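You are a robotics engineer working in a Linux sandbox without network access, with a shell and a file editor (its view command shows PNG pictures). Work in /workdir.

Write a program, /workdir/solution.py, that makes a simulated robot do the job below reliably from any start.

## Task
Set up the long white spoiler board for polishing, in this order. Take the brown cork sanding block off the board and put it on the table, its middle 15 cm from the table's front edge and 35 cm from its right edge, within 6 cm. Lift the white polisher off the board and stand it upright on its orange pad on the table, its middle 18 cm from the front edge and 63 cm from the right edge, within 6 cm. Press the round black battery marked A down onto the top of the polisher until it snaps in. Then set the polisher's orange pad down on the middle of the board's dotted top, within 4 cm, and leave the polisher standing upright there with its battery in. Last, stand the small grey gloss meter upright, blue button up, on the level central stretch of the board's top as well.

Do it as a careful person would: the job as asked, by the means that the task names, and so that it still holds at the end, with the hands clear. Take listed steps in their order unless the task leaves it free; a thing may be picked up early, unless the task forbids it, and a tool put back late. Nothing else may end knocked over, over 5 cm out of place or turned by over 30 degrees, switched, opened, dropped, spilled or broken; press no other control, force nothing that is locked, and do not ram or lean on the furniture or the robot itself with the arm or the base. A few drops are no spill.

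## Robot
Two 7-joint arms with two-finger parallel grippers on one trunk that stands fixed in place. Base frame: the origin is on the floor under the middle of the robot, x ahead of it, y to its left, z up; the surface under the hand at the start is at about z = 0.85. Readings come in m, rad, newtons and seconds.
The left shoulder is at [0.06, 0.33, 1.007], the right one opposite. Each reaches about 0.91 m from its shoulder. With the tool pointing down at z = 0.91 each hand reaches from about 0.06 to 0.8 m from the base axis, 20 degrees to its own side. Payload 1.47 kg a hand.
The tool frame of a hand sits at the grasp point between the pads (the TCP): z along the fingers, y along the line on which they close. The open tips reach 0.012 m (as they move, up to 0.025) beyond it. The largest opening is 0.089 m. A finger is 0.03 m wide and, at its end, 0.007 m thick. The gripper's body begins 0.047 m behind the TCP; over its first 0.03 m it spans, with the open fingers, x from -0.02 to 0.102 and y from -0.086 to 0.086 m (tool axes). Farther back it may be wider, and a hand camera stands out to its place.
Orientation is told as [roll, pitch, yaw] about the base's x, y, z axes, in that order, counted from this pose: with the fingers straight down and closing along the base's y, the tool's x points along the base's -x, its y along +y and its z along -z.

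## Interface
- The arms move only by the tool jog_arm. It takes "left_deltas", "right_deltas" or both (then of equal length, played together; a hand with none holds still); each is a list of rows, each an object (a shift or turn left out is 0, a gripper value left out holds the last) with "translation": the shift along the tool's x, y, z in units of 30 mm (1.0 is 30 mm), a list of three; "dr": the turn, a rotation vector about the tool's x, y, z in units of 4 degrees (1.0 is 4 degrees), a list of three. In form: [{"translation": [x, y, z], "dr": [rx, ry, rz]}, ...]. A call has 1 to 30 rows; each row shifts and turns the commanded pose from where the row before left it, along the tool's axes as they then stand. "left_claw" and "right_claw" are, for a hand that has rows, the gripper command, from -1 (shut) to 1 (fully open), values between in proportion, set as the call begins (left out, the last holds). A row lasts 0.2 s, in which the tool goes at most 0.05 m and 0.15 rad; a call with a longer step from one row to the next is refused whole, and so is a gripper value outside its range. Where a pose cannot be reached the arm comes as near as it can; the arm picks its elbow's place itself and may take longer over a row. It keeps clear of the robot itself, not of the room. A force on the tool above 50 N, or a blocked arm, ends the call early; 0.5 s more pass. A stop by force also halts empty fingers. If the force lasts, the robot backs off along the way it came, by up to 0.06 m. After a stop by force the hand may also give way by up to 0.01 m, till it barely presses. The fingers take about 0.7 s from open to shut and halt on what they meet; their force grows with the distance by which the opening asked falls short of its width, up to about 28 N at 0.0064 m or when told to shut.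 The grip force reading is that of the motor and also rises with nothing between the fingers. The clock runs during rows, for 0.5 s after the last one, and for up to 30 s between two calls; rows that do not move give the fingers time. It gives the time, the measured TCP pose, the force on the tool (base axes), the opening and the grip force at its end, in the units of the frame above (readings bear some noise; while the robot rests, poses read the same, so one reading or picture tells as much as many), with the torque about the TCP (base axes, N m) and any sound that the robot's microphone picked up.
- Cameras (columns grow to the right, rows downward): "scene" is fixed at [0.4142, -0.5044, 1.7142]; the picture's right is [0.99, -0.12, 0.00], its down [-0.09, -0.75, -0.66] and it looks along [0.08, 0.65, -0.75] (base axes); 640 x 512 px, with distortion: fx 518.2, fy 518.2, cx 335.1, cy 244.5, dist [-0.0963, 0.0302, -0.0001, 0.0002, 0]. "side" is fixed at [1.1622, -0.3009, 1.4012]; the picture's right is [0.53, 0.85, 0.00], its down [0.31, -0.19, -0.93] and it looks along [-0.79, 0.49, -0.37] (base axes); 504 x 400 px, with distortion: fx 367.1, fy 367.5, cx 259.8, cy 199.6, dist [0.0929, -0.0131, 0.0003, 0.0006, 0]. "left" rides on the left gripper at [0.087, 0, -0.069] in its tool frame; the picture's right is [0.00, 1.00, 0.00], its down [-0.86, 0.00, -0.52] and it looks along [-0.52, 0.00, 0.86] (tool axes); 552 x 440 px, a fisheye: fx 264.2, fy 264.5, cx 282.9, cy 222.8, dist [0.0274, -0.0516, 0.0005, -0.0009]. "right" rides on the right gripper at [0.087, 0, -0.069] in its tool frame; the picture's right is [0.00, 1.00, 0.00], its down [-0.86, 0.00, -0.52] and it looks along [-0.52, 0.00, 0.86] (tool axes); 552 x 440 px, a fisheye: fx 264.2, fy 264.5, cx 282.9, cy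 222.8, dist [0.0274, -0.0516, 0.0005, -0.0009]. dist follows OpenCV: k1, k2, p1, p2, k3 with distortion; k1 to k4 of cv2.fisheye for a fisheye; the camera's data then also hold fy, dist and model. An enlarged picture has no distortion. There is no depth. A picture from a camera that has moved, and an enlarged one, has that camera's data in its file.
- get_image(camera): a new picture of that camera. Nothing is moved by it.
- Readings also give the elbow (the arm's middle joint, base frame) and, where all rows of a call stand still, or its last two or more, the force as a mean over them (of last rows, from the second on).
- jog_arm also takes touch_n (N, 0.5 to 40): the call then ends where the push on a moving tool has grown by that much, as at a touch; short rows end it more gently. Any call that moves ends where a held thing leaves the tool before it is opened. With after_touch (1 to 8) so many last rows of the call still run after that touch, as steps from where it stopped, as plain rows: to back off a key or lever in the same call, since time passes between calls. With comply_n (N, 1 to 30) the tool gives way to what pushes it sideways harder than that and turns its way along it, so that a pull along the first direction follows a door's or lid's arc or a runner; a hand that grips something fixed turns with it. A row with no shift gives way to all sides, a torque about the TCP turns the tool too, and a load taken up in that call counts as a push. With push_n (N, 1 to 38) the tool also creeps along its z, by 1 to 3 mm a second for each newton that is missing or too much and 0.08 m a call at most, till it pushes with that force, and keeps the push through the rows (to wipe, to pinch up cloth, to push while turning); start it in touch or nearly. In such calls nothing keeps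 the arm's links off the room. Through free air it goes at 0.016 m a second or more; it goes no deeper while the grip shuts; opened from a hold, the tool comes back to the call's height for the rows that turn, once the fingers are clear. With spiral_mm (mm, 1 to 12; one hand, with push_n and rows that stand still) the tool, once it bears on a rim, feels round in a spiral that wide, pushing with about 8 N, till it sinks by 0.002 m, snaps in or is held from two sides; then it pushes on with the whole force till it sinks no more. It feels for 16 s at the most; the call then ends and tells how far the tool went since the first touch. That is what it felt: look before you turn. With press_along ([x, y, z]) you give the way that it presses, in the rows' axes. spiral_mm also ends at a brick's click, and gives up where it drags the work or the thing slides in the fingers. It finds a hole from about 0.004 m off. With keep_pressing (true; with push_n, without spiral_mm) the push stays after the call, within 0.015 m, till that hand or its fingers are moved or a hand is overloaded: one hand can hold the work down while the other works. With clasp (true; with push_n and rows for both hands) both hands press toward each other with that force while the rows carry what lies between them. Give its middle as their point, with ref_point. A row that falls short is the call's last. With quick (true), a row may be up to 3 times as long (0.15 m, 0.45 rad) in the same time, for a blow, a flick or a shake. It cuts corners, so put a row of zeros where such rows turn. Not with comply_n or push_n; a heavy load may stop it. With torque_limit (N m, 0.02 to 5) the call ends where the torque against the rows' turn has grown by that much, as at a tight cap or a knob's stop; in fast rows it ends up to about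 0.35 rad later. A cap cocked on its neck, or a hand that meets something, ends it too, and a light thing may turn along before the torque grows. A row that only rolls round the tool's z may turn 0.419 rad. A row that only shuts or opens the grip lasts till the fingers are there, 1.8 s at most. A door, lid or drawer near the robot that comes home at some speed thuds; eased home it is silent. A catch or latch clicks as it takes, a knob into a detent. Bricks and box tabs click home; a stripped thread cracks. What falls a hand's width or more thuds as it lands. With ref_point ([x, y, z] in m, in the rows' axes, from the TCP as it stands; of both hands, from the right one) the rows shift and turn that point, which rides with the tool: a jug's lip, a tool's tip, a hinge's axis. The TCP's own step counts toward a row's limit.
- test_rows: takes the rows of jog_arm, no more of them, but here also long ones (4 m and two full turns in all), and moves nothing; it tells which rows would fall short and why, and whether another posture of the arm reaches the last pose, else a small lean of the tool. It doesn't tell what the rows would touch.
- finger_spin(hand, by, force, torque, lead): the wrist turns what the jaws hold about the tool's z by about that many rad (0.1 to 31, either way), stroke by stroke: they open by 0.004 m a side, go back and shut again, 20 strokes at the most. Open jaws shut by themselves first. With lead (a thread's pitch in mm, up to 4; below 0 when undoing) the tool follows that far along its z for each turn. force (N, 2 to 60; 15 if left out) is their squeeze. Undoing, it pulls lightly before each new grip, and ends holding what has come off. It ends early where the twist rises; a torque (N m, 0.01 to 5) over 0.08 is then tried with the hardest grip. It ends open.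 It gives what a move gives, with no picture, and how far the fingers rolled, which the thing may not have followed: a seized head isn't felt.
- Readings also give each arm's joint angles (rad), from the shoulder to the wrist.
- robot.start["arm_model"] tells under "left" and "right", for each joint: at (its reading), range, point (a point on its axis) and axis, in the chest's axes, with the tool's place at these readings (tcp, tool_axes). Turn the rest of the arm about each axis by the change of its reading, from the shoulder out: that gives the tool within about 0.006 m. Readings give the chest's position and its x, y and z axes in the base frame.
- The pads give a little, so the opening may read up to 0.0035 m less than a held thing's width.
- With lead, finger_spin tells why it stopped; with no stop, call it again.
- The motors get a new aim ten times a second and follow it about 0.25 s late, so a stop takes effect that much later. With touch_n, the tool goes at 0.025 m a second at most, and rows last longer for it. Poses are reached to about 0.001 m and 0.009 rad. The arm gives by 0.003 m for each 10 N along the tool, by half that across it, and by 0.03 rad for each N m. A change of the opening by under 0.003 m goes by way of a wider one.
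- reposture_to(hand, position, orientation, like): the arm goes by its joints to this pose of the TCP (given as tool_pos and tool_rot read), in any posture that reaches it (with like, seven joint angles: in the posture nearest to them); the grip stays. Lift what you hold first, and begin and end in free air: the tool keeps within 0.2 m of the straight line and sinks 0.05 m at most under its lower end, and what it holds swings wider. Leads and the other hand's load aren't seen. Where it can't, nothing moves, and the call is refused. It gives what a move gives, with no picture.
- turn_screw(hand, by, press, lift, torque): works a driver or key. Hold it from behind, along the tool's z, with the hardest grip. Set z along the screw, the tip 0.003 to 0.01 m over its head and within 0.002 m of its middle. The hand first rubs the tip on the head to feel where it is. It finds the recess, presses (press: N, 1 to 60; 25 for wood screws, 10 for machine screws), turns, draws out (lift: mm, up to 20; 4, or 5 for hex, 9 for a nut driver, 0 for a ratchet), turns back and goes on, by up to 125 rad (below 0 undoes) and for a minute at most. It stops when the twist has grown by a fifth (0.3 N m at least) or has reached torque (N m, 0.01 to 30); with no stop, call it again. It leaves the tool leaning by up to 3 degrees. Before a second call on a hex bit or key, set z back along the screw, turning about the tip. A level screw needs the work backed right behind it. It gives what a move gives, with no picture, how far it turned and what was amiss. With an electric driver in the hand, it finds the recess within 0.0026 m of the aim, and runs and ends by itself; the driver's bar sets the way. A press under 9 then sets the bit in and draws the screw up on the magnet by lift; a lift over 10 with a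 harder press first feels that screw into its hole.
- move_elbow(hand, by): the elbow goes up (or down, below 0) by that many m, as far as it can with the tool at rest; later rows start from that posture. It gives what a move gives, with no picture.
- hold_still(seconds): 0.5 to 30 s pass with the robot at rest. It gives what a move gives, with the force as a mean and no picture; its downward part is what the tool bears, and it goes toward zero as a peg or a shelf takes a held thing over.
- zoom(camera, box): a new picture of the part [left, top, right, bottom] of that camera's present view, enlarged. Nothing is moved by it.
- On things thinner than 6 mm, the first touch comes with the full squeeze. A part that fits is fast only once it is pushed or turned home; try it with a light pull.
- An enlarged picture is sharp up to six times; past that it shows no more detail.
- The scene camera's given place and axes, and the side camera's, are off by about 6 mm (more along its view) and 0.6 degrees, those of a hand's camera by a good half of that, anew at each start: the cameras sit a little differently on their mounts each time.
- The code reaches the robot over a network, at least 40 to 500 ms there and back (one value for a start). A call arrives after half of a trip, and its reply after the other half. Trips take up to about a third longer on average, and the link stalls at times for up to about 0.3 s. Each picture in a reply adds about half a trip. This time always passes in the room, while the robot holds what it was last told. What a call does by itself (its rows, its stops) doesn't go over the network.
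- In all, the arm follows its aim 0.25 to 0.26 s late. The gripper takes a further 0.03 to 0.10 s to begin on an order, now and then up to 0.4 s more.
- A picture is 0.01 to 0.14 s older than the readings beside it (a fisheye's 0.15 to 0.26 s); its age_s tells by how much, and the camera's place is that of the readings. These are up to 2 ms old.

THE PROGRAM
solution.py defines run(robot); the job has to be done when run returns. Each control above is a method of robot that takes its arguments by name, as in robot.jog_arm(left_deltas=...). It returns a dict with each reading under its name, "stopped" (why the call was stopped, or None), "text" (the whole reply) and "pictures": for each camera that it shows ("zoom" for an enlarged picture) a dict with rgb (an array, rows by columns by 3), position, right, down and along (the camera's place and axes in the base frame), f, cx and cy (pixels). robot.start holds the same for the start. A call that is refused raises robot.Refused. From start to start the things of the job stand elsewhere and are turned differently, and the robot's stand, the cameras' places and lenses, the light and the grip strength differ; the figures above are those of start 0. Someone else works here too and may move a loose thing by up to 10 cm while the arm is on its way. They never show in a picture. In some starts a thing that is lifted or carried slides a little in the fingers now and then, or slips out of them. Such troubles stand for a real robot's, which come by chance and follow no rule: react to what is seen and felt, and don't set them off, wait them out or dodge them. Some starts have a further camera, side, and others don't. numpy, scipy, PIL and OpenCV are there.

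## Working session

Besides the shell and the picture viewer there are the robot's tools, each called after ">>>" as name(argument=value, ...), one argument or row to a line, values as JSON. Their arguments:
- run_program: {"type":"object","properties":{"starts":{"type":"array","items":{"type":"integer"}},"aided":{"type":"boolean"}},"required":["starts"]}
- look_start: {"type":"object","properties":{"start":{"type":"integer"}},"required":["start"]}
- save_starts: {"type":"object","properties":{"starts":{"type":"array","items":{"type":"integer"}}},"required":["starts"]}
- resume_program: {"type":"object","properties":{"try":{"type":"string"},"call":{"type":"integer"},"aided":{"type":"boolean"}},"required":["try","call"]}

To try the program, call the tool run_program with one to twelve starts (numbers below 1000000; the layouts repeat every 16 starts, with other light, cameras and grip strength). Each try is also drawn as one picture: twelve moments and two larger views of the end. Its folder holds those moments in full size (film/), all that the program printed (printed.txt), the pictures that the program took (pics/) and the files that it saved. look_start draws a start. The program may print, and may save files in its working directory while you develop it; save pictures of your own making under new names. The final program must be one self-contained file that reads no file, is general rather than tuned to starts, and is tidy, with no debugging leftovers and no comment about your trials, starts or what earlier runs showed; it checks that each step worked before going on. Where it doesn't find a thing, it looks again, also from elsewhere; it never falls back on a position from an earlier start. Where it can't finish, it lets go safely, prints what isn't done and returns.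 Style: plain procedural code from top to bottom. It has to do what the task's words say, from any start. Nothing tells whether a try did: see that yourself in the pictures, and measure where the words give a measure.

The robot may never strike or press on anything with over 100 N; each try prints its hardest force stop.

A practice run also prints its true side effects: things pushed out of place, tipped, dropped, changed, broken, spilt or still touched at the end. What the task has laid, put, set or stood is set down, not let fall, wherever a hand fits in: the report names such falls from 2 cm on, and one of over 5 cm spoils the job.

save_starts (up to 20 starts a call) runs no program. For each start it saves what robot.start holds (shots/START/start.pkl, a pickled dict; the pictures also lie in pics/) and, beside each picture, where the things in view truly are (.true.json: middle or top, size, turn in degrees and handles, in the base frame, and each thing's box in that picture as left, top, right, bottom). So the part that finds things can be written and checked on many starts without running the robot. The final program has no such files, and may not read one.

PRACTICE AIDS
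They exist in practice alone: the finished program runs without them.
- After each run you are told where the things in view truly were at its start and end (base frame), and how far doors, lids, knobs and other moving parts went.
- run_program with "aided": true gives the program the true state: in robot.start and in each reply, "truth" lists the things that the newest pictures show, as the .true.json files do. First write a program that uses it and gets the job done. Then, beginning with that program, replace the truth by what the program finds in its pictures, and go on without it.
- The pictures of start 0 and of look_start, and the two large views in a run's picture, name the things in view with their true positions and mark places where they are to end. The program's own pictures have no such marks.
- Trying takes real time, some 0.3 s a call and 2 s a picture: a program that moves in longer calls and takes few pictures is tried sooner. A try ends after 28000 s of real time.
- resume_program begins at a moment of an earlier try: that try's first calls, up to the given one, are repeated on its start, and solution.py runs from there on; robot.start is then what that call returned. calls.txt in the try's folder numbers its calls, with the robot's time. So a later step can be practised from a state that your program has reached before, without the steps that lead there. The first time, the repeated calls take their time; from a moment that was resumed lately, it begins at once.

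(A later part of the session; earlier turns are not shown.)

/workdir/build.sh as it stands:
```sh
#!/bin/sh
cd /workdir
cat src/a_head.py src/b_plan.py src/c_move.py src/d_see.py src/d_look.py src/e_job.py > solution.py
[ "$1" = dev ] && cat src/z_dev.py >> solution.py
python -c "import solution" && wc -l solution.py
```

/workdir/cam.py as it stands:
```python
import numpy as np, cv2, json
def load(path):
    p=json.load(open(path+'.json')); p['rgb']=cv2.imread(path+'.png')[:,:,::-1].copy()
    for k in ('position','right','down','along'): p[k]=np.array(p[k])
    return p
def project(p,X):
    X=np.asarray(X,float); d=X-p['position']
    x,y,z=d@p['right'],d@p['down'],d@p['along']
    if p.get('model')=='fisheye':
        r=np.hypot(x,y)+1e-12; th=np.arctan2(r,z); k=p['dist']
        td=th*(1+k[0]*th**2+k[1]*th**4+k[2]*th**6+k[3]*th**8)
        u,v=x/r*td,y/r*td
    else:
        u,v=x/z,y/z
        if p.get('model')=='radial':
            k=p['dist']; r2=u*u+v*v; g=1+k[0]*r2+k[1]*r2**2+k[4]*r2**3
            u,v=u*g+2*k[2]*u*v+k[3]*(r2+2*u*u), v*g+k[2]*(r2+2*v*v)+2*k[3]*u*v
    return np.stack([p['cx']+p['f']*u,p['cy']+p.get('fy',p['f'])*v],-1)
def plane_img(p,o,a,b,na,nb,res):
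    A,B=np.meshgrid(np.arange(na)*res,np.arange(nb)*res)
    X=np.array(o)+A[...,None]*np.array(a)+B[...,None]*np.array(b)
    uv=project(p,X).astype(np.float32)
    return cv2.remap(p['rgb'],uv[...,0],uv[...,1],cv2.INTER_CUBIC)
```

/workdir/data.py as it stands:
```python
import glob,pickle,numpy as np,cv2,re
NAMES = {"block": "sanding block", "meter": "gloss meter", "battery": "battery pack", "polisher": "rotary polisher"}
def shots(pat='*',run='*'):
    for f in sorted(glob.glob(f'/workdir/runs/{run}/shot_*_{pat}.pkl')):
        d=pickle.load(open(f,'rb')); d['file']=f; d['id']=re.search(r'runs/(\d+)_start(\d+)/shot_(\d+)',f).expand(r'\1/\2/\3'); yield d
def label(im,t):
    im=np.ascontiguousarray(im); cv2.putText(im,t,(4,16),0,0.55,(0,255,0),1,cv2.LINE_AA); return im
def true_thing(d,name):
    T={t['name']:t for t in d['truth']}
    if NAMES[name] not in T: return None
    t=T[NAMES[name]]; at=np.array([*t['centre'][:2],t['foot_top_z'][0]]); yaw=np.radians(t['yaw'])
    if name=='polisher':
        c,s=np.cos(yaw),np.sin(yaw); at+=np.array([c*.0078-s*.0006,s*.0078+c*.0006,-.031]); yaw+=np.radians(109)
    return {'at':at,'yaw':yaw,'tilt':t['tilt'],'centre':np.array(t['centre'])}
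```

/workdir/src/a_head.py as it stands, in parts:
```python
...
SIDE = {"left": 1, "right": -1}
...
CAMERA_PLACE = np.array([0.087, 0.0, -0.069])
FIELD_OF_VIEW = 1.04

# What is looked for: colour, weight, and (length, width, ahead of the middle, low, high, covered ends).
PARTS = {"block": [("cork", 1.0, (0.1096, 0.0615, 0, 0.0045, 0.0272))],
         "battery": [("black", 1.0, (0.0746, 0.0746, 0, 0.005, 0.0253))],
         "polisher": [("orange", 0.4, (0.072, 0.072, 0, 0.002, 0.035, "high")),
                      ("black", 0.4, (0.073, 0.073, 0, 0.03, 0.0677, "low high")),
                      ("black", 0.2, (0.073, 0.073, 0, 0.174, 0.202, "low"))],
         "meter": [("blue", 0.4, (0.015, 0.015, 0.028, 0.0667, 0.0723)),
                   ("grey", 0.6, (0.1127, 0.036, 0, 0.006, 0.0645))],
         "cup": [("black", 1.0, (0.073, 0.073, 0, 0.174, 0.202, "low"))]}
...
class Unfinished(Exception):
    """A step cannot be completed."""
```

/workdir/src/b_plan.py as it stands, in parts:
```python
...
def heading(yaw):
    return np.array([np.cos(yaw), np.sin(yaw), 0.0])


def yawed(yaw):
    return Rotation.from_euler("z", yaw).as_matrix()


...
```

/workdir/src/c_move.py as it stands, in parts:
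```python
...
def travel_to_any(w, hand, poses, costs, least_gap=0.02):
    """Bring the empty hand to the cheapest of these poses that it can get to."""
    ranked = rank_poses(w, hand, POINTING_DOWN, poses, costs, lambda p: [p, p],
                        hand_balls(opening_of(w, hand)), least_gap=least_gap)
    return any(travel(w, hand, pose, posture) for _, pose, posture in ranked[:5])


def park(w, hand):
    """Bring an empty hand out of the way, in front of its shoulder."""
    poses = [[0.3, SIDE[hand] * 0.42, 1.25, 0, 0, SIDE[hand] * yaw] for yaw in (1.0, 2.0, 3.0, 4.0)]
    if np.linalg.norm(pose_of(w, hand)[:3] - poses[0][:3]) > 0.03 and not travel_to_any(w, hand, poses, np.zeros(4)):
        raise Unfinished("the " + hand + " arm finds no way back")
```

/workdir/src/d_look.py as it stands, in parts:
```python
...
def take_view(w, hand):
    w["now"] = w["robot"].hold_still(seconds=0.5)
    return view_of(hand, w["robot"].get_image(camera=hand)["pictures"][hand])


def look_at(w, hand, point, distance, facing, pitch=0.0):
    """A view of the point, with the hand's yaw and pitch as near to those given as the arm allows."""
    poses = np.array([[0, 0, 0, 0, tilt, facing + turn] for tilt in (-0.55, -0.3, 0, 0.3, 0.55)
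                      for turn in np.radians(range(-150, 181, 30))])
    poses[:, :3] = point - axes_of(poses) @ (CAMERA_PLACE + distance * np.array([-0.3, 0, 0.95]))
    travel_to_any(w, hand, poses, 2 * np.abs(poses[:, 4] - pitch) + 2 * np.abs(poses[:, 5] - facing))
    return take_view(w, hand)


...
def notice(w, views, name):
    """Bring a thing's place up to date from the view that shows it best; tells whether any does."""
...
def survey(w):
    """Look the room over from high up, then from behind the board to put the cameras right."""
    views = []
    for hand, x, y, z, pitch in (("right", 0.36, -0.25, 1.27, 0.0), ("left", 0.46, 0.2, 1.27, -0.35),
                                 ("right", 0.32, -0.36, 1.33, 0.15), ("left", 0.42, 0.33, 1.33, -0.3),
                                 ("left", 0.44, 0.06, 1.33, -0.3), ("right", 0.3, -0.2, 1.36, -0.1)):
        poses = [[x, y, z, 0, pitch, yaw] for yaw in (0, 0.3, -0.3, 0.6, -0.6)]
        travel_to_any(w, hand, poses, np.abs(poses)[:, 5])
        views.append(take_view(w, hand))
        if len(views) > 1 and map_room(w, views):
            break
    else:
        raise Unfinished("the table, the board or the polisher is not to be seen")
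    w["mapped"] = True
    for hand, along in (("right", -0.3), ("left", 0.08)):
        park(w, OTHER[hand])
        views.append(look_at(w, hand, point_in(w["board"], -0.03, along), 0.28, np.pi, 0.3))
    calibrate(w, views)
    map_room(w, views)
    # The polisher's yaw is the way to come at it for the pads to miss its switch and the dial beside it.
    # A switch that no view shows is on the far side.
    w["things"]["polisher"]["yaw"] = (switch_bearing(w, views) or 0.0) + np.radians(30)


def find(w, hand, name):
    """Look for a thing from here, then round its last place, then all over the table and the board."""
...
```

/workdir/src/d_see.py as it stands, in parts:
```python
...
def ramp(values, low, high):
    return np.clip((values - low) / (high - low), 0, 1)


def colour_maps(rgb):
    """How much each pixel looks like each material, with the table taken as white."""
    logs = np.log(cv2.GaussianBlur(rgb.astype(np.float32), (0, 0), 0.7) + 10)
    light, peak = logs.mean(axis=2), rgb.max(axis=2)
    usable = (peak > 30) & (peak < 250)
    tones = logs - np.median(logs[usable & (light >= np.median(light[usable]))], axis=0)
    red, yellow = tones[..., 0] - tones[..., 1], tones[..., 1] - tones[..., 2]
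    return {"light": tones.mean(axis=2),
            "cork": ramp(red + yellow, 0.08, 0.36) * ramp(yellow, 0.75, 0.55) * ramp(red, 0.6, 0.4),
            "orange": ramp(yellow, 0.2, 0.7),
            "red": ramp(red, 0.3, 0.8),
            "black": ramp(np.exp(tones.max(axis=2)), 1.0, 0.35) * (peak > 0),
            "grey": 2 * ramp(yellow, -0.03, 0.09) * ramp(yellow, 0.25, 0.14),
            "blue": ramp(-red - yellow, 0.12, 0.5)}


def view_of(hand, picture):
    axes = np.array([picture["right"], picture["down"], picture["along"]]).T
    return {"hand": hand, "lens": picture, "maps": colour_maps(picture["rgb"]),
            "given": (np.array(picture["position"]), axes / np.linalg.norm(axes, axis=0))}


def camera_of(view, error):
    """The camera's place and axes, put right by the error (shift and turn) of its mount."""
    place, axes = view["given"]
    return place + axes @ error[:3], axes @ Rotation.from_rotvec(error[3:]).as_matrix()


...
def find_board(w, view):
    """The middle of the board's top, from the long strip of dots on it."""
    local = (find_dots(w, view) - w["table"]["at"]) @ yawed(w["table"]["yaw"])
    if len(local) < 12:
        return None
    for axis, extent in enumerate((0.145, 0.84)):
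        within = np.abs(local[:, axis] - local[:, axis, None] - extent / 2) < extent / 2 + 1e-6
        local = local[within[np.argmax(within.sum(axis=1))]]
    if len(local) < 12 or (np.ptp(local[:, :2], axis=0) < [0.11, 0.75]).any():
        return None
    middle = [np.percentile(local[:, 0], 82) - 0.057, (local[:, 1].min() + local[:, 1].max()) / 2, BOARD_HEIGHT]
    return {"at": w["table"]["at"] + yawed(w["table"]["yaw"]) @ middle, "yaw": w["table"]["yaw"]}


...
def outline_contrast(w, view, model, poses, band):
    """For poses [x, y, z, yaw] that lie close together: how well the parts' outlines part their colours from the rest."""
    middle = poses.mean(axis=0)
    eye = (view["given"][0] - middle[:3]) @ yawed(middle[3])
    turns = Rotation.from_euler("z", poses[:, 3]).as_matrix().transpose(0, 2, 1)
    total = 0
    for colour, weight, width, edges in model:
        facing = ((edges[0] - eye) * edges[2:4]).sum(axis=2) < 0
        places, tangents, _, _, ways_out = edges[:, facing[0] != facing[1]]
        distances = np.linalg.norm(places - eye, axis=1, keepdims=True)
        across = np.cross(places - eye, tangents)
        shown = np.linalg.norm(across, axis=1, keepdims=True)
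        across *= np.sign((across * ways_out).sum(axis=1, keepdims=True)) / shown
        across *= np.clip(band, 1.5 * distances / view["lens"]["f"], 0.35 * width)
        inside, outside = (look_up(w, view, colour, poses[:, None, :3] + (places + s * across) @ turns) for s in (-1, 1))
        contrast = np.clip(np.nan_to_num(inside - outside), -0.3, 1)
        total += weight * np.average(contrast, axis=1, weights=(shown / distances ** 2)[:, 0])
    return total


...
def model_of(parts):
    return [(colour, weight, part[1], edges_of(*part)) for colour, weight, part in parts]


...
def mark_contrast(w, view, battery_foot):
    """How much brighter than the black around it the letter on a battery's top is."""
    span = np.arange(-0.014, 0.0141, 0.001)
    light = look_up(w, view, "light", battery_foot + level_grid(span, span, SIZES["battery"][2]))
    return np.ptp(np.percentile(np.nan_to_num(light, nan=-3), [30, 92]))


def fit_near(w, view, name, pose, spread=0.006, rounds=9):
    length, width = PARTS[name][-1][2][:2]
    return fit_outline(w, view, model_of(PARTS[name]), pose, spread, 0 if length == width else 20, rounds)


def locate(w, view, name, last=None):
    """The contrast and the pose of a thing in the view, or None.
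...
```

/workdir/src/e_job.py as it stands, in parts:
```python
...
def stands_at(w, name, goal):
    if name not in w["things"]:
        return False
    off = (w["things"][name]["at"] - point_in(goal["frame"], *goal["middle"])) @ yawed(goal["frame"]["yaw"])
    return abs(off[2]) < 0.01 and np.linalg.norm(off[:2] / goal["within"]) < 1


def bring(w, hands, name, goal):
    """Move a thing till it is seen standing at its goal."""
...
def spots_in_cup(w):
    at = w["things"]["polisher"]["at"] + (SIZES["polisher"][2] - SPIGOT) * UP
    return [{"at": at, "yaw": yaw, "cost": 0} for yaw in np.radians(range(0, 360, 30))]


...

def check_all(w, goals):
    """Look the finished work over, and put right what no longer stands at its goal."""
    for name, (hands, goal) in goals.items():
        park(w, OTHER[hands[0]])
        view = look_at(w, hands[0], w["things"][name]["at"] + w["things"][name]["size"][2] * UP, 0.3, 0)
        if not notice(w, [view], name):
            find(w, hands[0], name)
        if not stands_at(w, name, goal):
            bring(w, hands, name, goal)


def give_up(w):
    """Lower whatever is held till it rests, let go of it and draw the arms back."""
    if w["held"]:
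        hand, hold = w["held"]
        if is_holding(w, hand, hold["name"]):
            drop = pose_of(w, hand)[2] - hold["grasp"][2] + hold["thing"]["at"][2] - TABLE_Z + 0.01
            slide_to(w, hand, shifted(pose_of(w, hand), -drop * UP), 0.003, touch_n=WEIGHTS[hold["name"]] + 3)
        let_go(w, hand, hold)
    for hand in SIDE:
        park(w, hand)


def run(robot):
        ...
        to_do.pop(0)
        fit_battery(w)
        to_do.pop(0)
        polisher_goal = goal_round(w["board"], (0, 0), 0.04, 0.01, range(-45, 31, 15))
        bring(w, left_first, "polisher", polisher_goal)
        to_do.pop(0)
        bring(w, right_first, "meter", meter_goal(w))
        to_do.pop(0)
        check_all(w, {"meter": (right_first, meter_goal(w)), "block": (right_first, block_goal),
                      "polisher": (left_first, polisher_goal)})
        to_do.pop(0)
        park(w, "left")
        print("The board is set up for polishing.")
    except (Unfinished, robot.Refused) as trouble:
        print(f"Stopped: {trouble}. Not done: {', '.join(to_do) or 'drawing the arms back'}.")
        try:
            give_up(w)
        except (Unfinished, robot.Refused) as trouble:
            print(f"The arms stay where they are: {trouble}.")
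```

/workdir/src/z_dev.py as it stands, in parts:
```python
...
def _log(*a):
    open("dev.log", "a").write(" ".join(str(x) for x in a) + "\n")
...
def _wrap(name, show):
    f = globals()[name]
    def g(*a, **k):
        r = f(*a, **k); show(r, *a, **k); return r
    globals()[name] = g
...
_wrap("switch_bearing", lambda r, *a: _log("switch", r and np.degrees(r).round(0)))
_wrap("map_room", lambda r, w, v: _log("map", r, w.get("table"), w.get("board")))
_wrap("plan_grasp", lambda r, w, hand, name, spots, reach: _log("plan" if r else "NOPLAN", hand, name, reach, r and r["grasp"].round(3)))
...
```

```bash
cd /workdir; grep -v '^   locate' runs/011_start121/dev.log | cut -c1-190
```

```text
view 1 survey-run right t=4 [ 0.361 -0.25   1.272  0.     0.     0.   ]
view 2 survey-run left t=9 [ 0.459  0.198  1.27  -0.004 -0.347  0.   ]
  notice block True [0.7231 0.1829 0.96  ] 12 err [ 3.1 -1.1  0. ] -0.5 tilt 0
  notice meter True [ 0.6002 -0.1342  0.85  ] 295 err [ 0.2 -7.2 -0. ] 1.0 tilt 0
  notice battery True [0.468 0.264 0.85 ] 0 err [-2. -6. -0.] -90.0 tilt 0
  notice polisher True [ 0.7315 -0.0019  0.96  ] 0 err [ 5. -6.  0.] 12.0 tilt 0
map True {'at': array([ 0.29845898, -0.54929249,  0.85      ]), 'yaw': np.float64(-0.017453292519943295)} {'at': array([0.75766082, 0.18894224, 0.96      ]), 'yaw': np.float64(-0.01745329251
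view 3 look_at-survey right t=32 [ 0.66  -0.112  1.146  0.     0.3   -3.142]
view 4 look_at-survey left t=44 [ 6.700e-01  2.700e-01  1.147e+00 -2.000e-03  2.960e-01 -3.140e+00]
mounts {'left': [0.3, -1.4, 8.4, 2.9, -0.0, 2.7], 'right': [2.0, 2.3, -0.0, -5.1, 1.6, -6.8]}
  notice block True [0.7194 0.1832 0.96  ] 13 err [-0.6 -0.8  0. ] -0.3 tilt 0
  notice meter True [ 0.6002 -0.1268  0.85  ] 294 err [ 0.2  0.2 -0. ] 0.2 tilt 0
  notice battery True [0.4696 0.2676 0.85  ] 0 err [-0.4 -2.4 -0. ] -90.0 tilt 0
  notice polisher True [0.7274 0.0031 0.96  ] 0 err [ 0.9 -0.9  0. ] 12.0 tilt 0
map True {'at': array([ 0.30522351, -0.54868444,  0.85      ]), 'yaw': np.float64(-0.008726646259971648)} {'at': array([0.74788448, 0.17026168, 0.96      ]), 'yaw': np.float64(-0.00872664625
switch -32.0
plan left block 0.02 [0.715 0.182 0.991 0.    0.524 3.364]
view 5 find-close_in left t=66 [ 6.950e-01  1.790e-01  1.062e+00  2.000e-03  5.300e-01 -2.918e+00]
  notice block True [0.7202 0.1826 0.96  ] 13 err [ 0.2 -1.4  0. ] -0.3 tilt 0
view 6 close_in-pick_up left t=73 [ 0.7    0.177  1.015  0.004  0.522 -2.917]
view 7 close_in-pick_up left t=78 [ 0.715  0.182  0.992  0.004  0.522 -2.917]
  jog {'touch_n': 3.8} stopped in row 23 (left hand): the force on the tool changed None [ 0.4533 -0.2     0.8938] [-0.1, 1.1, 0.3] 0.0624
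view 8 find-set_down left t=108 [ 0.434 -0.201  0.964  0.     0.52   3.138]
  notice block True [ 0.4557 -0.2012  0.85  ] 0 err [-0.3 -1.2 -0. ] -0.3 tilt 0
plan left polisher 0.02 [ 0.725  0.003  1.078  0.    -1.309  0.052]
view 9 find-close_in left t=130 [ 0.654  0.     1.107 -0.017 -1.307  0.07 ]
  notice polisher True [0.7266 0.0055 0.96  ] -2 err [0.1 1.5 0. ] 10.0 tilt 0
view 10 close_in-pick_up left t=136 [ 0.676  0.002  1.097  0.003 -1.311  0.052]
view 11 close_in-pick_up left t=142 [ 0.723  0.005  1.079  0.003 -1.311  0.052]
  jog {'touch_n': 14.7} stopped in row 27 (left hand): the force on the tool changed None [0.4887 0.0789 0.9727] [1.0, -0.1, -2.6] 0.0701
view 12 find-set_down left t=173 [ 0.422  0.054  1.002 -0.023 -1.325  0.384]
  notice polisher True [0.492  0.0844 0.85  ] 15 err [0.5 2.2 1. ] 3.9 tilt 1
plan left battery 0.02 [0.47  0.268 0.879 0.    0.    2.618]
view 13 find-close_in left t=191 [ 0.47   0.266  0.954  0.    -0.007  2.622]
  notice battery True [0.4691 0.2689 0.85  ] 0 err [-0.9 -1.1 -0. ] -90.0 tilt 0
view 14 close_in-pick_up left t=198 [4.700e-01 2.690e-01 9.100e-01 0.000e+00 1.000e-03 2.613e+00]
view 15 close_in-pick_up left t=203 [4.690e-01 2.680e-01 8.780e-01 2.000e-03 2.000e-03 2.622e+00]
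view 16 line_up-g left t=217 [ 4.370e-01  1.160e-01  1.125e+00 -2.000e-03 -3.000e-03  2.620e+00]
  notice cup True [0.4916 0.0823 0.85  ] 15 err [0.  0.1 1. ] 3.9 tilt 1
seat [4.922e-01 8.240e-02 1.074e+00 0.000e+00 2.000e-03 2.622e+00]
  jog {'touch_n': 3} stopped in row 26 (left hand): the force on the tool changed None [0.4929 0.0821 1.0771] [0.3, -0.3, -0.6] 0.0748
  jog {'push_n': 20}  snap [0.494  0.0808 1.0729] [-0.7, 0.2, 18.7] 0.0748
fast [0.4926 0.0829 1.0768]
plan left polisher 0.02 [ 0.49   0.082  0.968  0.    -1.309  0.26 ]
view 17 find-close_in left t=271 [ 0.418  0.066  0.999  0.005 -1.304  0.253]
  notice polisher True [0.495 0.088 0.85 ] 15 err [1.5 2.8 1. ] 3.9 tilt 1
view 18 close_in-pick_up left t=278 [ 0.446  0.074  0.987  0.007 -1.304  0.252]
view 19 close_in-pick_up left t=284 [ 0.494  0.09   0.969  0.009 -1.314  0.253]
  jog {'touch_n': 14.7} stopped in row 30 (left hand): the force on the tool changed None [0.7451 0.17   1.0781] [-1.4, -0.2, -2.2] 0.0708
view 20 find-set_down left t=316 [ 0.674  0.152  1.105  0.018 -1.314  0.223]
  notice polisher True [0.7466 0.1697 0.96  ] 13 err [1.3 1.5 0. ] 3.4 tilt 1
plan right meter 0.02 [ 0.597 -0.121  0.9    0.     0.733 -4.291]
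view 21 find-close_in right t=342 [ 0.586 -0.094  0.965  0.     0.735  1.997]
  notice meter True [ 0.5989 -0.1267  0.85  ] 294 err [-1.1  0.3 -0. ] 0.4 tilt 0
view 22 close_in-pick_up right t=350 [ 0.588 -0.102  0.921  0.005  0.728  2.   ]
view 23 close_in-pick_up right t=354 [ 0.597 -0.12   0.899 -0.005  0.729  1.991]
  jog {'touch_n': 6.2} stopped in row 28 (right hand): the force on the tool change None [0.7425 0.0038 1.0129] [0.3, -0.2, -1.5] 0.0379
view 24 find-set_down right t=387 [ 0.732 -0.019  1.079 -0.002  0.724 -1.925]
  notice meter True [0.7452 0.0104 0.96  ] 70 err [ 0.2 -0.6  0. ] -0.5 tilt 0
NOTRAVEL right [ 0.645 -0.047  1.209  0.    -0.55  -5.76 ] None [ 0.732 -0.019  1.079 -0.002  0.724 -1.925]
NOTRAVEL right [ 0.69  -0.085  1.212  0.     0.55  -2.094] None [ 0.732 -0.019  1.079 -0.002  0.724 -1.925]
view 25 look_at-check_all right t=397 [ 0.649 -0.046  1.21  -0.007  0.55  -2.618]
  notice meter True [0.7692 0.0607 0.96  ] 239 err [24.2 49.7  0. ] -10.8 tilt 0
view 26 look_at-check_all right t=409 [ 0.454 -0.2    1.097  0.    -0.004  0.   ]
  notice block True [ 0.4565 -0.1991  0.85  ] 0 err [ 0.5  0.9 -0. ] -0.3 tilt 0
NOANY left [ 0.85  0.23  1.37  0.   -0.55 -2.62]
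view 27 look_at-check_all left t=418 [ 3.000e-01  4.200e-01  1.250e+00 -2.000e-03 -2.000e-03  3.004e+00]
  notice polisher False [0.7466 0.1697 0.96  ] 13 err None None tilt 1
view 28 find-check_all left t=420 [ 3.000e-01  4.200e-01  1.250e+00 -2.000e-03 -2.000e-03  3.004e+00]
  notice polisher False [0.7466 0.1697 0.96  ] 13 err None None tilt 1
view 29 look_at-find left t=430 [ 0.556  0.169  1.207 -0.002 -0.552  0.002]
  notice polisher True [0.7471 0.1685 0.96  ] 13 err [1.8 0.3 0. ] 3.4 tilt 1
```

View /workdir/runs/011_start121/film.png

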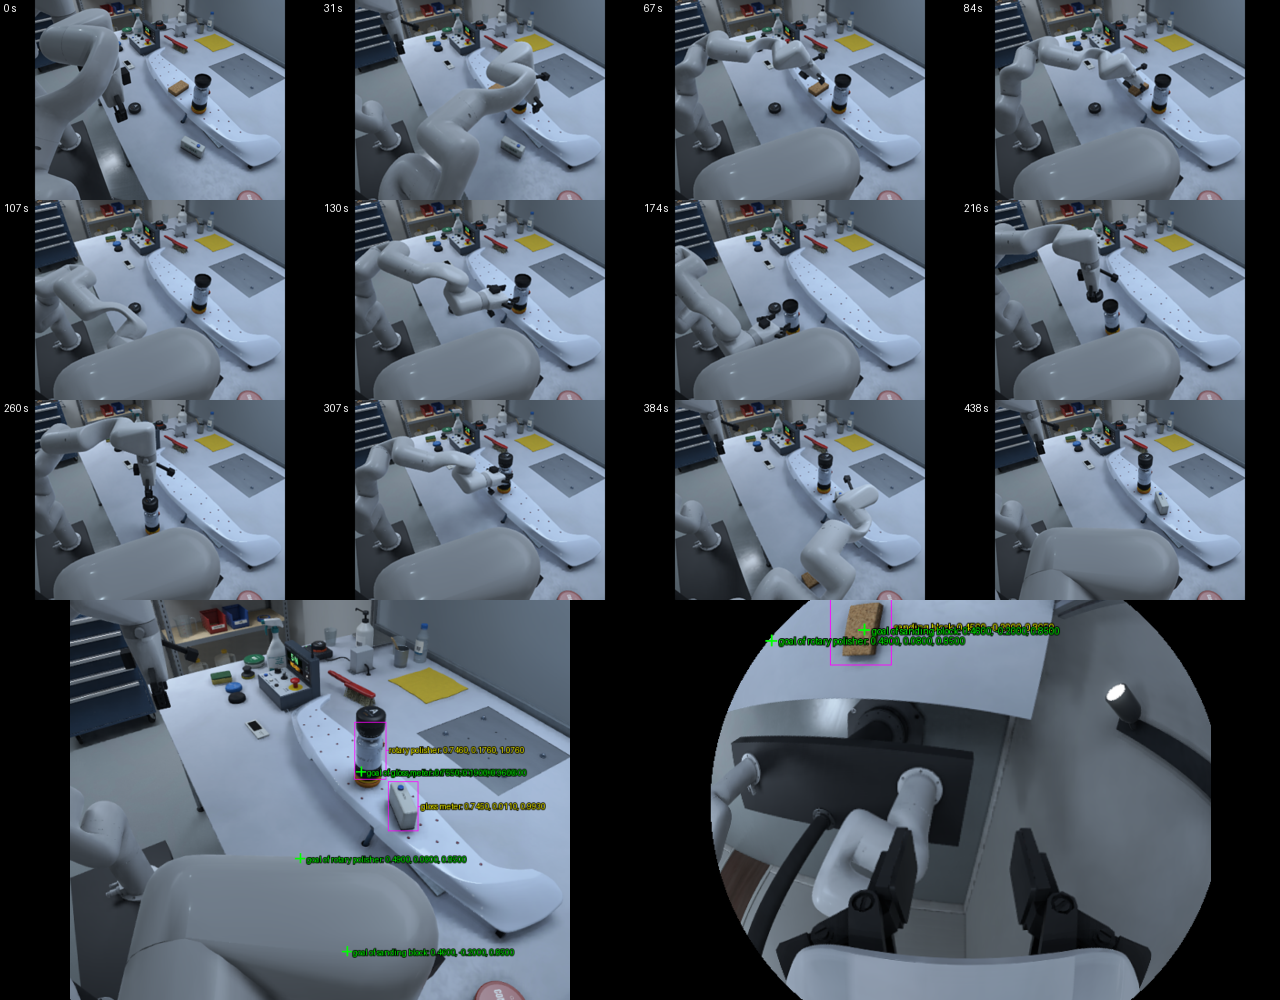

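```bash
cd /workdir; cat > dv.py <<'E'
import glob,pickle,numpy as np,cv2,re,sys,time
from data import label,true_thing,NAMES
exec(''.join(open('/workdir/src/%s.py'%n).read() for n in('a_head','b_plan','c_move','d_see','d_look')))
np.set_printoptions(precision=3,suppress=True,linewidth=170)
from cam import project
def views(run,pat='*'):
    for f in sorted(glob.glob(f'/workdir/runs/{run}/view_{pat}.pkl')):
        d=pickle.load(open(f,'rb')); d['id']=re.search(r'runs/(\d+)_start(\d+)/view_(\d+)',f).expand(r'\1/\2/\3'); yield d
def one(i):
    a,b,c=i.split('/'); return next(views(f'{a}_start{b}','%03d_*'%int(c)))
def wv(d): return {k:d[k] for k in('board','table','things','mounts')},view_of(d['hand'],d['pic'])
def bgr(d): return label(d['pic']['rgb'][:,:,::-1],d['id']+' '+d['tag'])
def draw(im,w,v,name,pose,col=(0,255,0)):
    place,axes=camera_of(v,w['mounts'][v['hand']]); p={**v['lens'],'position':place,'right':axes[:,0],'down':axes[:,1],'along':axes[:,2]}
    eye=(place-pose[:3])@yawed(pose[3])
    for colour,weight,width,(P,T,A,B,L) in model_of(PARTS[name]):
        r=P-eye; rim=((r*A).sum(1)<0)!=((r*B).sum(1)<0)
        for u in project(p,pose[:3]+P[rim]@yawed(pose[3]).T): cv2.circle(im,(int(u[0]*16),int(u[1]*16)),14,col,-1,cv2.LINE_AA,4)
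    return im
def sheet(ims,n=3):
    ims=[i if i.ndim==3 else cv2.cvtColor(np.clip(i*255,0,255).astype('uint8'),cv2.COLOR_GRAY2BGR) for i in ims]
    while len(ims)%n: ims.append(np.zeros_like(ims[0]))
    cv2.imwrite('/workdir/m.png',np.vstack([np.hstack(ims[i:i+n]) for i in range(0,len(ims),n)]))
if __name__=='__main__': sheet([bgr(one(i)) for i in sys.argv[1:]])
E
python - <<'E'
from dv import *
D=[one('011/121/%d'%i) for i in(3,4,16,25)]
w,v=wv(D[3]); c,p=locate(w,v,'meter'); t=true_thing(D[3],'meter'); print(c,p,fit_near(w,v,'meter',np.r_[t['at'],t['yaw']]))
sheet([bgr(d) for d in D[:3]]+[draw(bgr(D[3]),w,v,'meter',p),v['maps']['grey']/2,bgr(one('011/121/29'))])
E
```

```text
0.5418365957016278 [0.769 0.061 0.96  4.175] (np.float64(0.5372397627507208), array([0.746, 0.01 , 0.96 , 1.223]))
```

View /workdir/m.png

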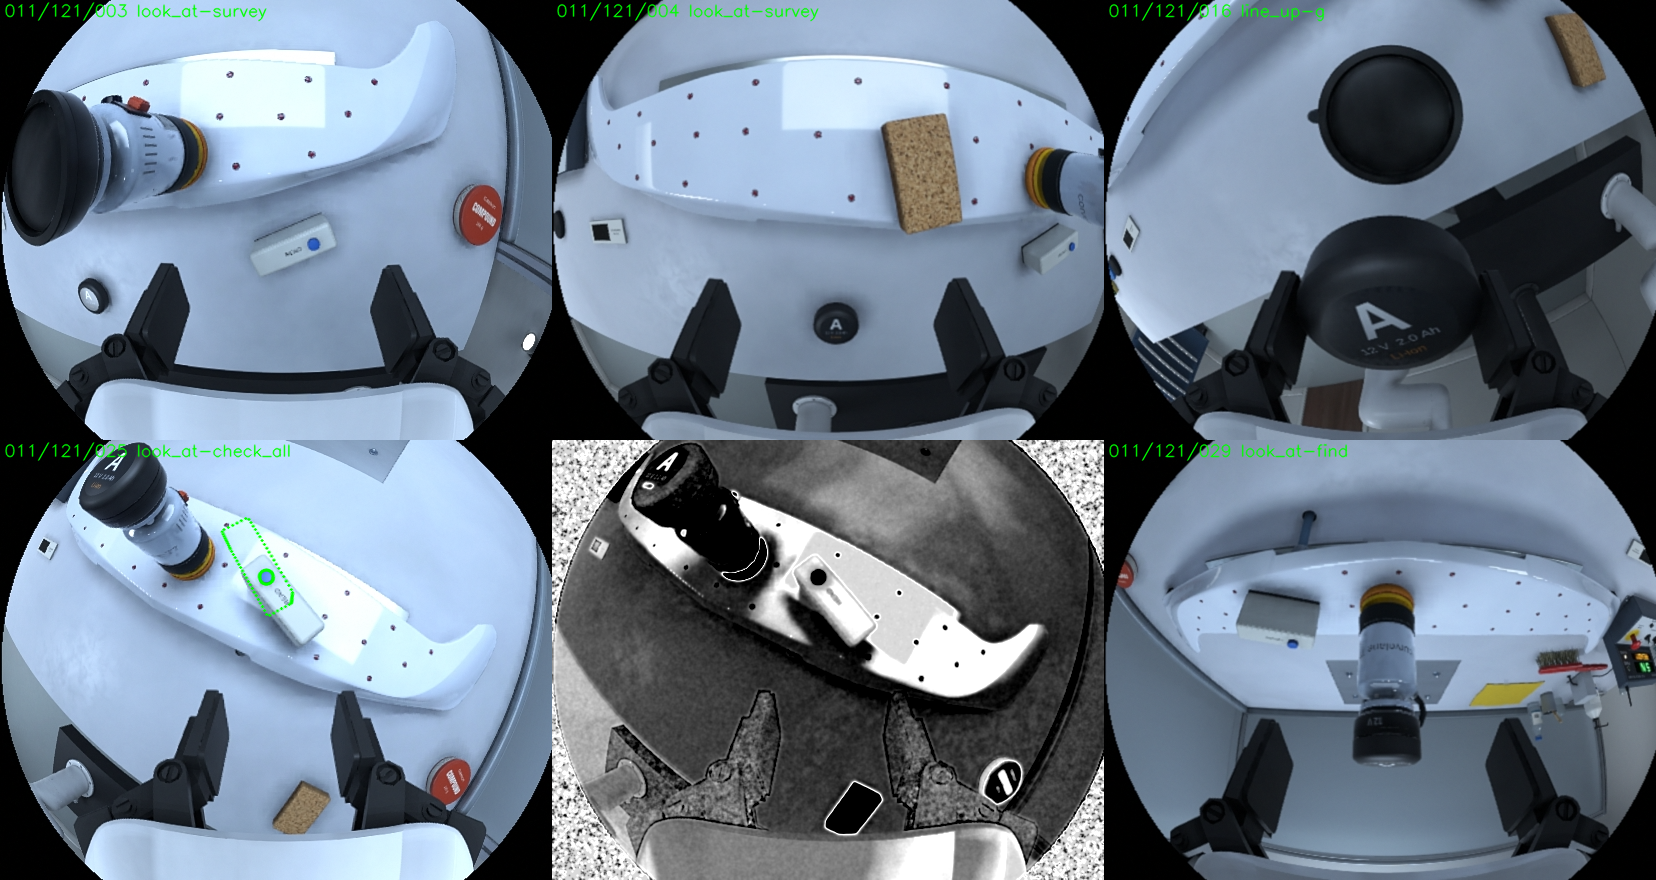

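```bash
cd /workdir; cat > t13.py <<'E'
from dv import *
import data
d=one('011/121/25'); im=d['pic']['rgb']
for n,(x,y) in dict(top=(300,180),top2=(250,125),side=(262,165),hl=(330,185),hl2=(300,140),board=(400,225),board2=(230,150),board3=(200,150),board4=(280,215),table=(150,220)).items(): print(n,im[y-1:y+2,x-1:x+2].reshape(-1,3).mean(0).round())
GOLD=pickle.load(open('gold.pkl','rb'))[0]
cases=[]
for s in data.shots('*','*'):
    if s['tag'] in('close meter','placed meter','survey','gripped meter') or s['tag']=='parked':
        t=true_thing(s,'meter'); r=s['file'].split('/')[-2]
        if t is None or s['tag']=='parked' or r not in GOLD: continue
        b=[x for x in s['truth'] if x['name']=='spoiler top']
        cases.append((s['tag'],s['id'],{'mounts':GOLD[r]},s['hand'],s['pic'],t))
cases.append(('hl','x',{'mounts':d['mounts']},d['hand'],d['pic'],true_thing(d,'meter')))
def variant(k):
    def f(rgb):
        m=colour_maps0(rgb); peak=cv2.GaussianBlur(rgb.astype(np.float32),(0,0),.7).max(axis=2)
        if k==1: m['grey']*=ramp(peak,250,230)
        if k==2: m['grey']*=ramp(peak,240,215)
        if k==3: m['grey']*=ramp(peak,254,244)
        return m
    return f
colour_maps0=colour_maps
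import dv
for k in range(4):
    dv.colour_maps=variant(k); R={}
    for tag,i,w,h,pic,t in cases:
        v=dv.view_of(h,pic); p=np.r_[t['at'],t['yaw']]; p[2]=.85 if p[2]<.9 else .96
        c,q=fit_near(w,v,'meter',p+[.003,.003,0,.03])
        btn=p[:3]+.028*heading(p[3]); alt=max(fit_near(w,v,'meter',np.r_[btn-.028*heading(p[3]+a),p[3]+a],.003,5)[0] for a in (np.pi/2,np.pi,-np.pi/2))
        R.setdefault(tag,[]).append([c,c-alt,np.linalg.norm((q-p)[:2])*1000])
    print(k,' | '.join('%s c%.2f m%.2f e%.1f/%.1f'%(t,np.percentile(np.array(A)[:,0],3),np.percentile(np.array(A)[:,1],3),np.median(np.array(A)[:,2]),np.percentile(np.array(A)[:,2],97)) for t,A in R.items()))
E
python -c "
import pickle;g=pickle.load(open('/workdir/gold.pkl','rb'));print(type(g[0]),list(g[0])[:2])"; python t13.py
```

```text
<class 'dict'> ['008_start101', '008_start102']
top [208. 239. 255.]
top2 [199. 229. 251.]
side [139. 162. 190.]
hl [242. 255. 255.]
hl2 [237. 255. 255.]
board [216. 249. 255.]
board2 [199. 234. 255.]
board3 [167. 196. 237.]
board4 [149. 177. 214.]
table [166. 193. 228.]Traceback (most recent call last):
  File "/workdir/t13.py", line 29, in <module>
    btn=p[:3]+.028*heading(p[3]); alt=max(fit_near(w,v,'meter',np.r_[btn-.028*heading(p[3]+a),p[3]+a],.003,5)[0] for a in (np.pi/2,np.pi,-np.pi/2))
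                                      ~~~^^^^^^^^^^^^^^^^^^^^^^^^^^^^^^^^^^^^^^^^^^^^^^^^^^^^^^^^^^^^^^^^^^^^^^^^^^^^^^^^^^^^^^^^^^^^^^^^^^^^^^^^^^
  File "/workdir/t13.py", line 29, in <genexpr>
    btn=p[:3]+.028*heading(p[3]); alt=max(fit_near(w,v,'meter',np.r_[btn-.028*heading(p[3]+a),p[3]+a],.003,5)[0] for a in (np.pi/2,np.pi,-np.pi/2))
                                          ~~~~~~~~^^^^^^^^^^^^^^^^^^^^^^^^^^^^^^^^^^^^^^^^^^^^^^^^^^^^^^^^^^^
  File "<string>", line 611, in fit_near
  File "<string>", line 583, in fit_outline
  File "<string>", line 571, in outline_contrast
  File "<string>", line 571, in <genexpr>
  File "<string>", line 444, in look_up
cv2.error: OpenCV(4.12.0) /io/opencv/modules/imgproc/src/imgwarp.cpp:1703: error: (-215:Assertion failed) !_map1.empty() in function 'remap'
```

```bash
cd /workdir; python - <<'E'
s=open('src/d_see.py').read()
s=s.replace('''    total = 0
    for colour, weight, width, edges in model:
        facing = ((edges[0] - eye) * edges[2:4]).sum(axis=2) < 0
''','''    total = np.zeros(len(poses))
    for colour, weight, width, edges in model:
        facing = ((edges[0] - eye) * edges[2:4]).sum(axis=2) < 0
        if (facing[0] == facing[1]).all():
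            continue
''')
s=s.replace("shown = np.linalg.norm(across, axis=1, keepdims=True)\n","shown = np.linalg.norm(across, axis=1, keepdims=True) + 1e-12\n")
open('src/d_see.py','w').write(s)
E
sed -i '3,4d' t13.py; sed -i "2a d=one('011/121/25')" t13.py; python t13.py
```

```text
0 survey c0.58 m0.09 e0.7/2.6 | close meter c0.78 m0.25 e0.9/1.6 | gripped meter c0.24 m0.11 e1.5/11.3 | placed meter c0.68 m0.13 e0.6/0.8 | hl c0.54 m-0.00 e1.0/1.0
1 survey c0.46 m0.05 e0.7/3.3 | close meter c0.65 m0.20 e0.9/1.6 | gripped meter c0.24 m0.12 e1.5/11.3 | placed meter c0.56 m0.14 e0.6/0.8 | hl c0.72 m0.20 e1.5/1.5
2 survey c0.45 m0.06 e0.8/3.2 | close meter c0.60 m0.13 e0.9/1.6 | gripped meter c0.24 m0.11 e1.5/11.3 | placed meter c0.52 m0.11 e0.6/0.8 | hl c0.66 m0.16 e1.1/1.1
3 survey c0.46 m0.05 e0.7/3.3 | close meter c0.71 m0.24 e0.9/1.6 | gripped meter c0.24 m0.10 e1.5/11.3 | placed meter c0.57 m0.13 e0.6/0.9 | hl c0.85 m0.26 e1.3/1.3
```

```bash
cd /workdir; python - <<'E'
s=open('src/d_see.py').read()
s=s.replace('''        contrast = np.clip(np.nan_to_num(inside - outside), -0.3, 1)
''','''        contrast = np.nan_to_num(5 * np.abs(inside - outside) if colour == "light" else inside - outside).clip(-0.3, 1)
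''')
s=s.replace('''ramp(yellow, 0.25, 0.14),''','''ramp(yellow, 0.25, 0.14) * ramp(peak, 254, 244),''')
s=s.replace('''    logs = np.log(cv2.GaussianBlur(rgb.astype(np.float32), (0, 0), 0.7) + 10)
    light, peak = logs.mean(axis=2), rgb.max(axis=2)
''','''    rgb = cv2.GaussianBlur(rgb.astype(np.float32), (0, 0), 0.7)
    logs = np.log(rgb + 10)
    light, peak = logs.mean(axis=2), rgb.max(axis=2)
''')
open('src/d_see.py','w').write(s)
t=open('t13.py').read()
i=t.index('def variant'); j=t.index('    for tag,i,w,h,pic,t in cases')
t=t[:i]+'''import dv
B,G=PARTS['meter'][0][2],PARTS['meter'][1][2]
for k in((.4,.6,0),(.35,.45,.2),(.3,.35,.35)):
    PARTS['meter']=[('blue',k[0],B),('grey',k[1],G),('light',k[2],G)]; R={}
'''+t[j:]
open('t13.py','w').write(t)
E
python t13.py; python - <<'E'
import sys; sys.path.insert(0,'/workdir')
from dv import *
im=one('011/121/25')['pic']['rgb']; print(im[:3,:3,0], im[430:433,5:8,0])
E
```

```text
(0.4, 0.6, 0) survey c0.47 m0.05 e0.7/3.2 | close meter c0.71 m0.24 e0.9/1.6 | gripped meter c0.24 m0.08 e1.6/11.3 | placed meter c0.57 m0.13 e0.6/0.9 | hl c0.85 m0.26 e1.3/1.3
(0.35, 0.45, 0.2) survey c0.50 m0.08 e0.9/3.2 | close meter c0.73 m0.26 e0.9/1.5 | gripped meter c0.34 m0.11 e1.5/11.4 | placed meter c0.60 m0.15 e0.6/0.9 | hl c0.84 m0.27 e1.3/1.3
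(0.3, 0.35, 0.35) survey c0.52 m0.07 e1.0/2.8 | close meter c0.74 m0.23 e0.9/1.5 | gripped meter c0.43 m0.10 e1.5/13.9 | placed meter c0.59 m0.16 e0.7/1.0 | hl c0.81 m0.26 e1.3/1.3
[[2 0 0]
 [0 0 1]
 [0 0 0]] [[0 0 0]
 [0 0 2]
 [1 0 0]]
```

```bash
cd /workdir; python - <<'E'
s=open('src/a_head.py').read()
s=s.replace('''[("blue", 0.4, (0.015, 0.015, 0.028, 0.0667, 0.0723)),
                   ("grey", 0.6, (0.1127, 0.036, 0, 0.006, 0.0645))],''','''[("blue", 0.35, (0.015, 0.015, 0.028, 0.0667, 0.0723)),
                   ("grey", 0.45, (0.1127, 0.036, 0, 0.006, 0.0645)),
                   ("light", 0.2, (0.1127, 0.036, 0, 0.006, 0.0645))],''')
s=s.replace('''FIELD_OF_VIEW = 1.04
''','''FIELD_OF_VIEW = 1.04
# High poses from which to look the room over: hand, x, y, z and pitch.
LOOKOUTS = (("right", 0.36, -0.25, 1.27, 0.0), ("left", 0.46, 0.2, 1.27, -0.35),
            ("right", 0.32, -0.36, 1.33, 0.15), ("left", 0.42, 0.33, 1.33, -0.3),
            ("left", 0.44, 0.06, 1.33, -0.3), ("right", 0.3, -0.2, 1.36, -0.1))
''')
open('src/a_head.py','w').write(s)
s=open('src/d_see.py').read()
s=s.replace(' * (peak > 0),',',')
s=s.replace('''    return {"at": w["table"]["at"] + yawed(w["table"]["yaw"]) @ middle, "yaw": w["table"]["yaw"]}
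''','''    at = w["table"]["at"] + yawed(w["table"]["yaw"]) @ middle
    # The board's ends droop, so a view from far to one side misplaces them.
    return {"at": at, "yaw": w["table"]["yaw"]} if abs(at[1] - view["given"][0][1]) < 0.2 else None
''')
open('src/d_see.py','w').write(s)
s=open('src/d_look.py').read()
i=s.index('    for hand, x, y, z, pitch in (("right", 0.36'); j=s.index('        if len(views) > 1')
s=s[:i]+'''    for lookout in LOOKOUTS:
        views.append(look_from(w, *lookout))
'''+s[j:]
s=s.replace('''def look_at(''','''def look_from(w, hand, x, y, z, pitch):
    poses = [[x, y, z, 0, pitch, yaw] for yaw in (0, 0.3, -0.3, 0.6, -0.6)]
    travel_to_any(w, hand, poses, np.abs(poses)[:, 5])
    return take_view(w, hand)


def look_at(''',1)
open('src/d_look.py','w').write(s)
s=open('src/e_job.py').read()
i=s.index('def check_all'); j=s.index('def give_up')
s=s[:i]+'''def check_all(w, goals):
    """Look the finished work over, and put right what no longer stands at its goal."""
    views = [look_from(w, *lookout) for lookout in LOOKOUTS[:2]]
    for name, (hands, goal) in goals.items():
        if not notice(w, views, name):
            find(w, hands[0], name)
    battery_foot = spots_in_cup(w)[0]["at"]
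    if max(mark_contrast(w, view, battery_foot) for view in views) < 0.3:
        raise Unfinished("the battery is not to be seen on the polisher")
    for name, (hands, goal) in goals.items():
        if not stands_at(w, name, goal):
            bring(w, hands, name, goal)


'''+s[j:]
s=s.replace('''        park(w, "left")
        print("The board''','''        for hand in SIDE:
            park(w, hand)
        print("The board''')
s=s.replace('''"block": (right_first, block_goal)''','''"block": (left_first, block_goal)''')
open('src/e_job.py','w').write(s)
s=open('src/z_dev.py').read()
s+='''_wrap("mark_contrast", lambda r, w, v, p: p[2] > 1 and _log("mark", round(r, 2)))
np.set_printoptions(suppress=True, precision=4)
'''
s=s.replace('_log("map", r, w.get("table"), w.get("board"))','_log("map", r, *[(w[k]["at"].round(3).tolist(), round(float(np.degrees(w[k]["yaw"])), 1)) for k in ("table", "board") if k in w])')
open('src/z_dev.py','w').write(s)
E
./build.sh dev
```

```text
1187 solution.py
```

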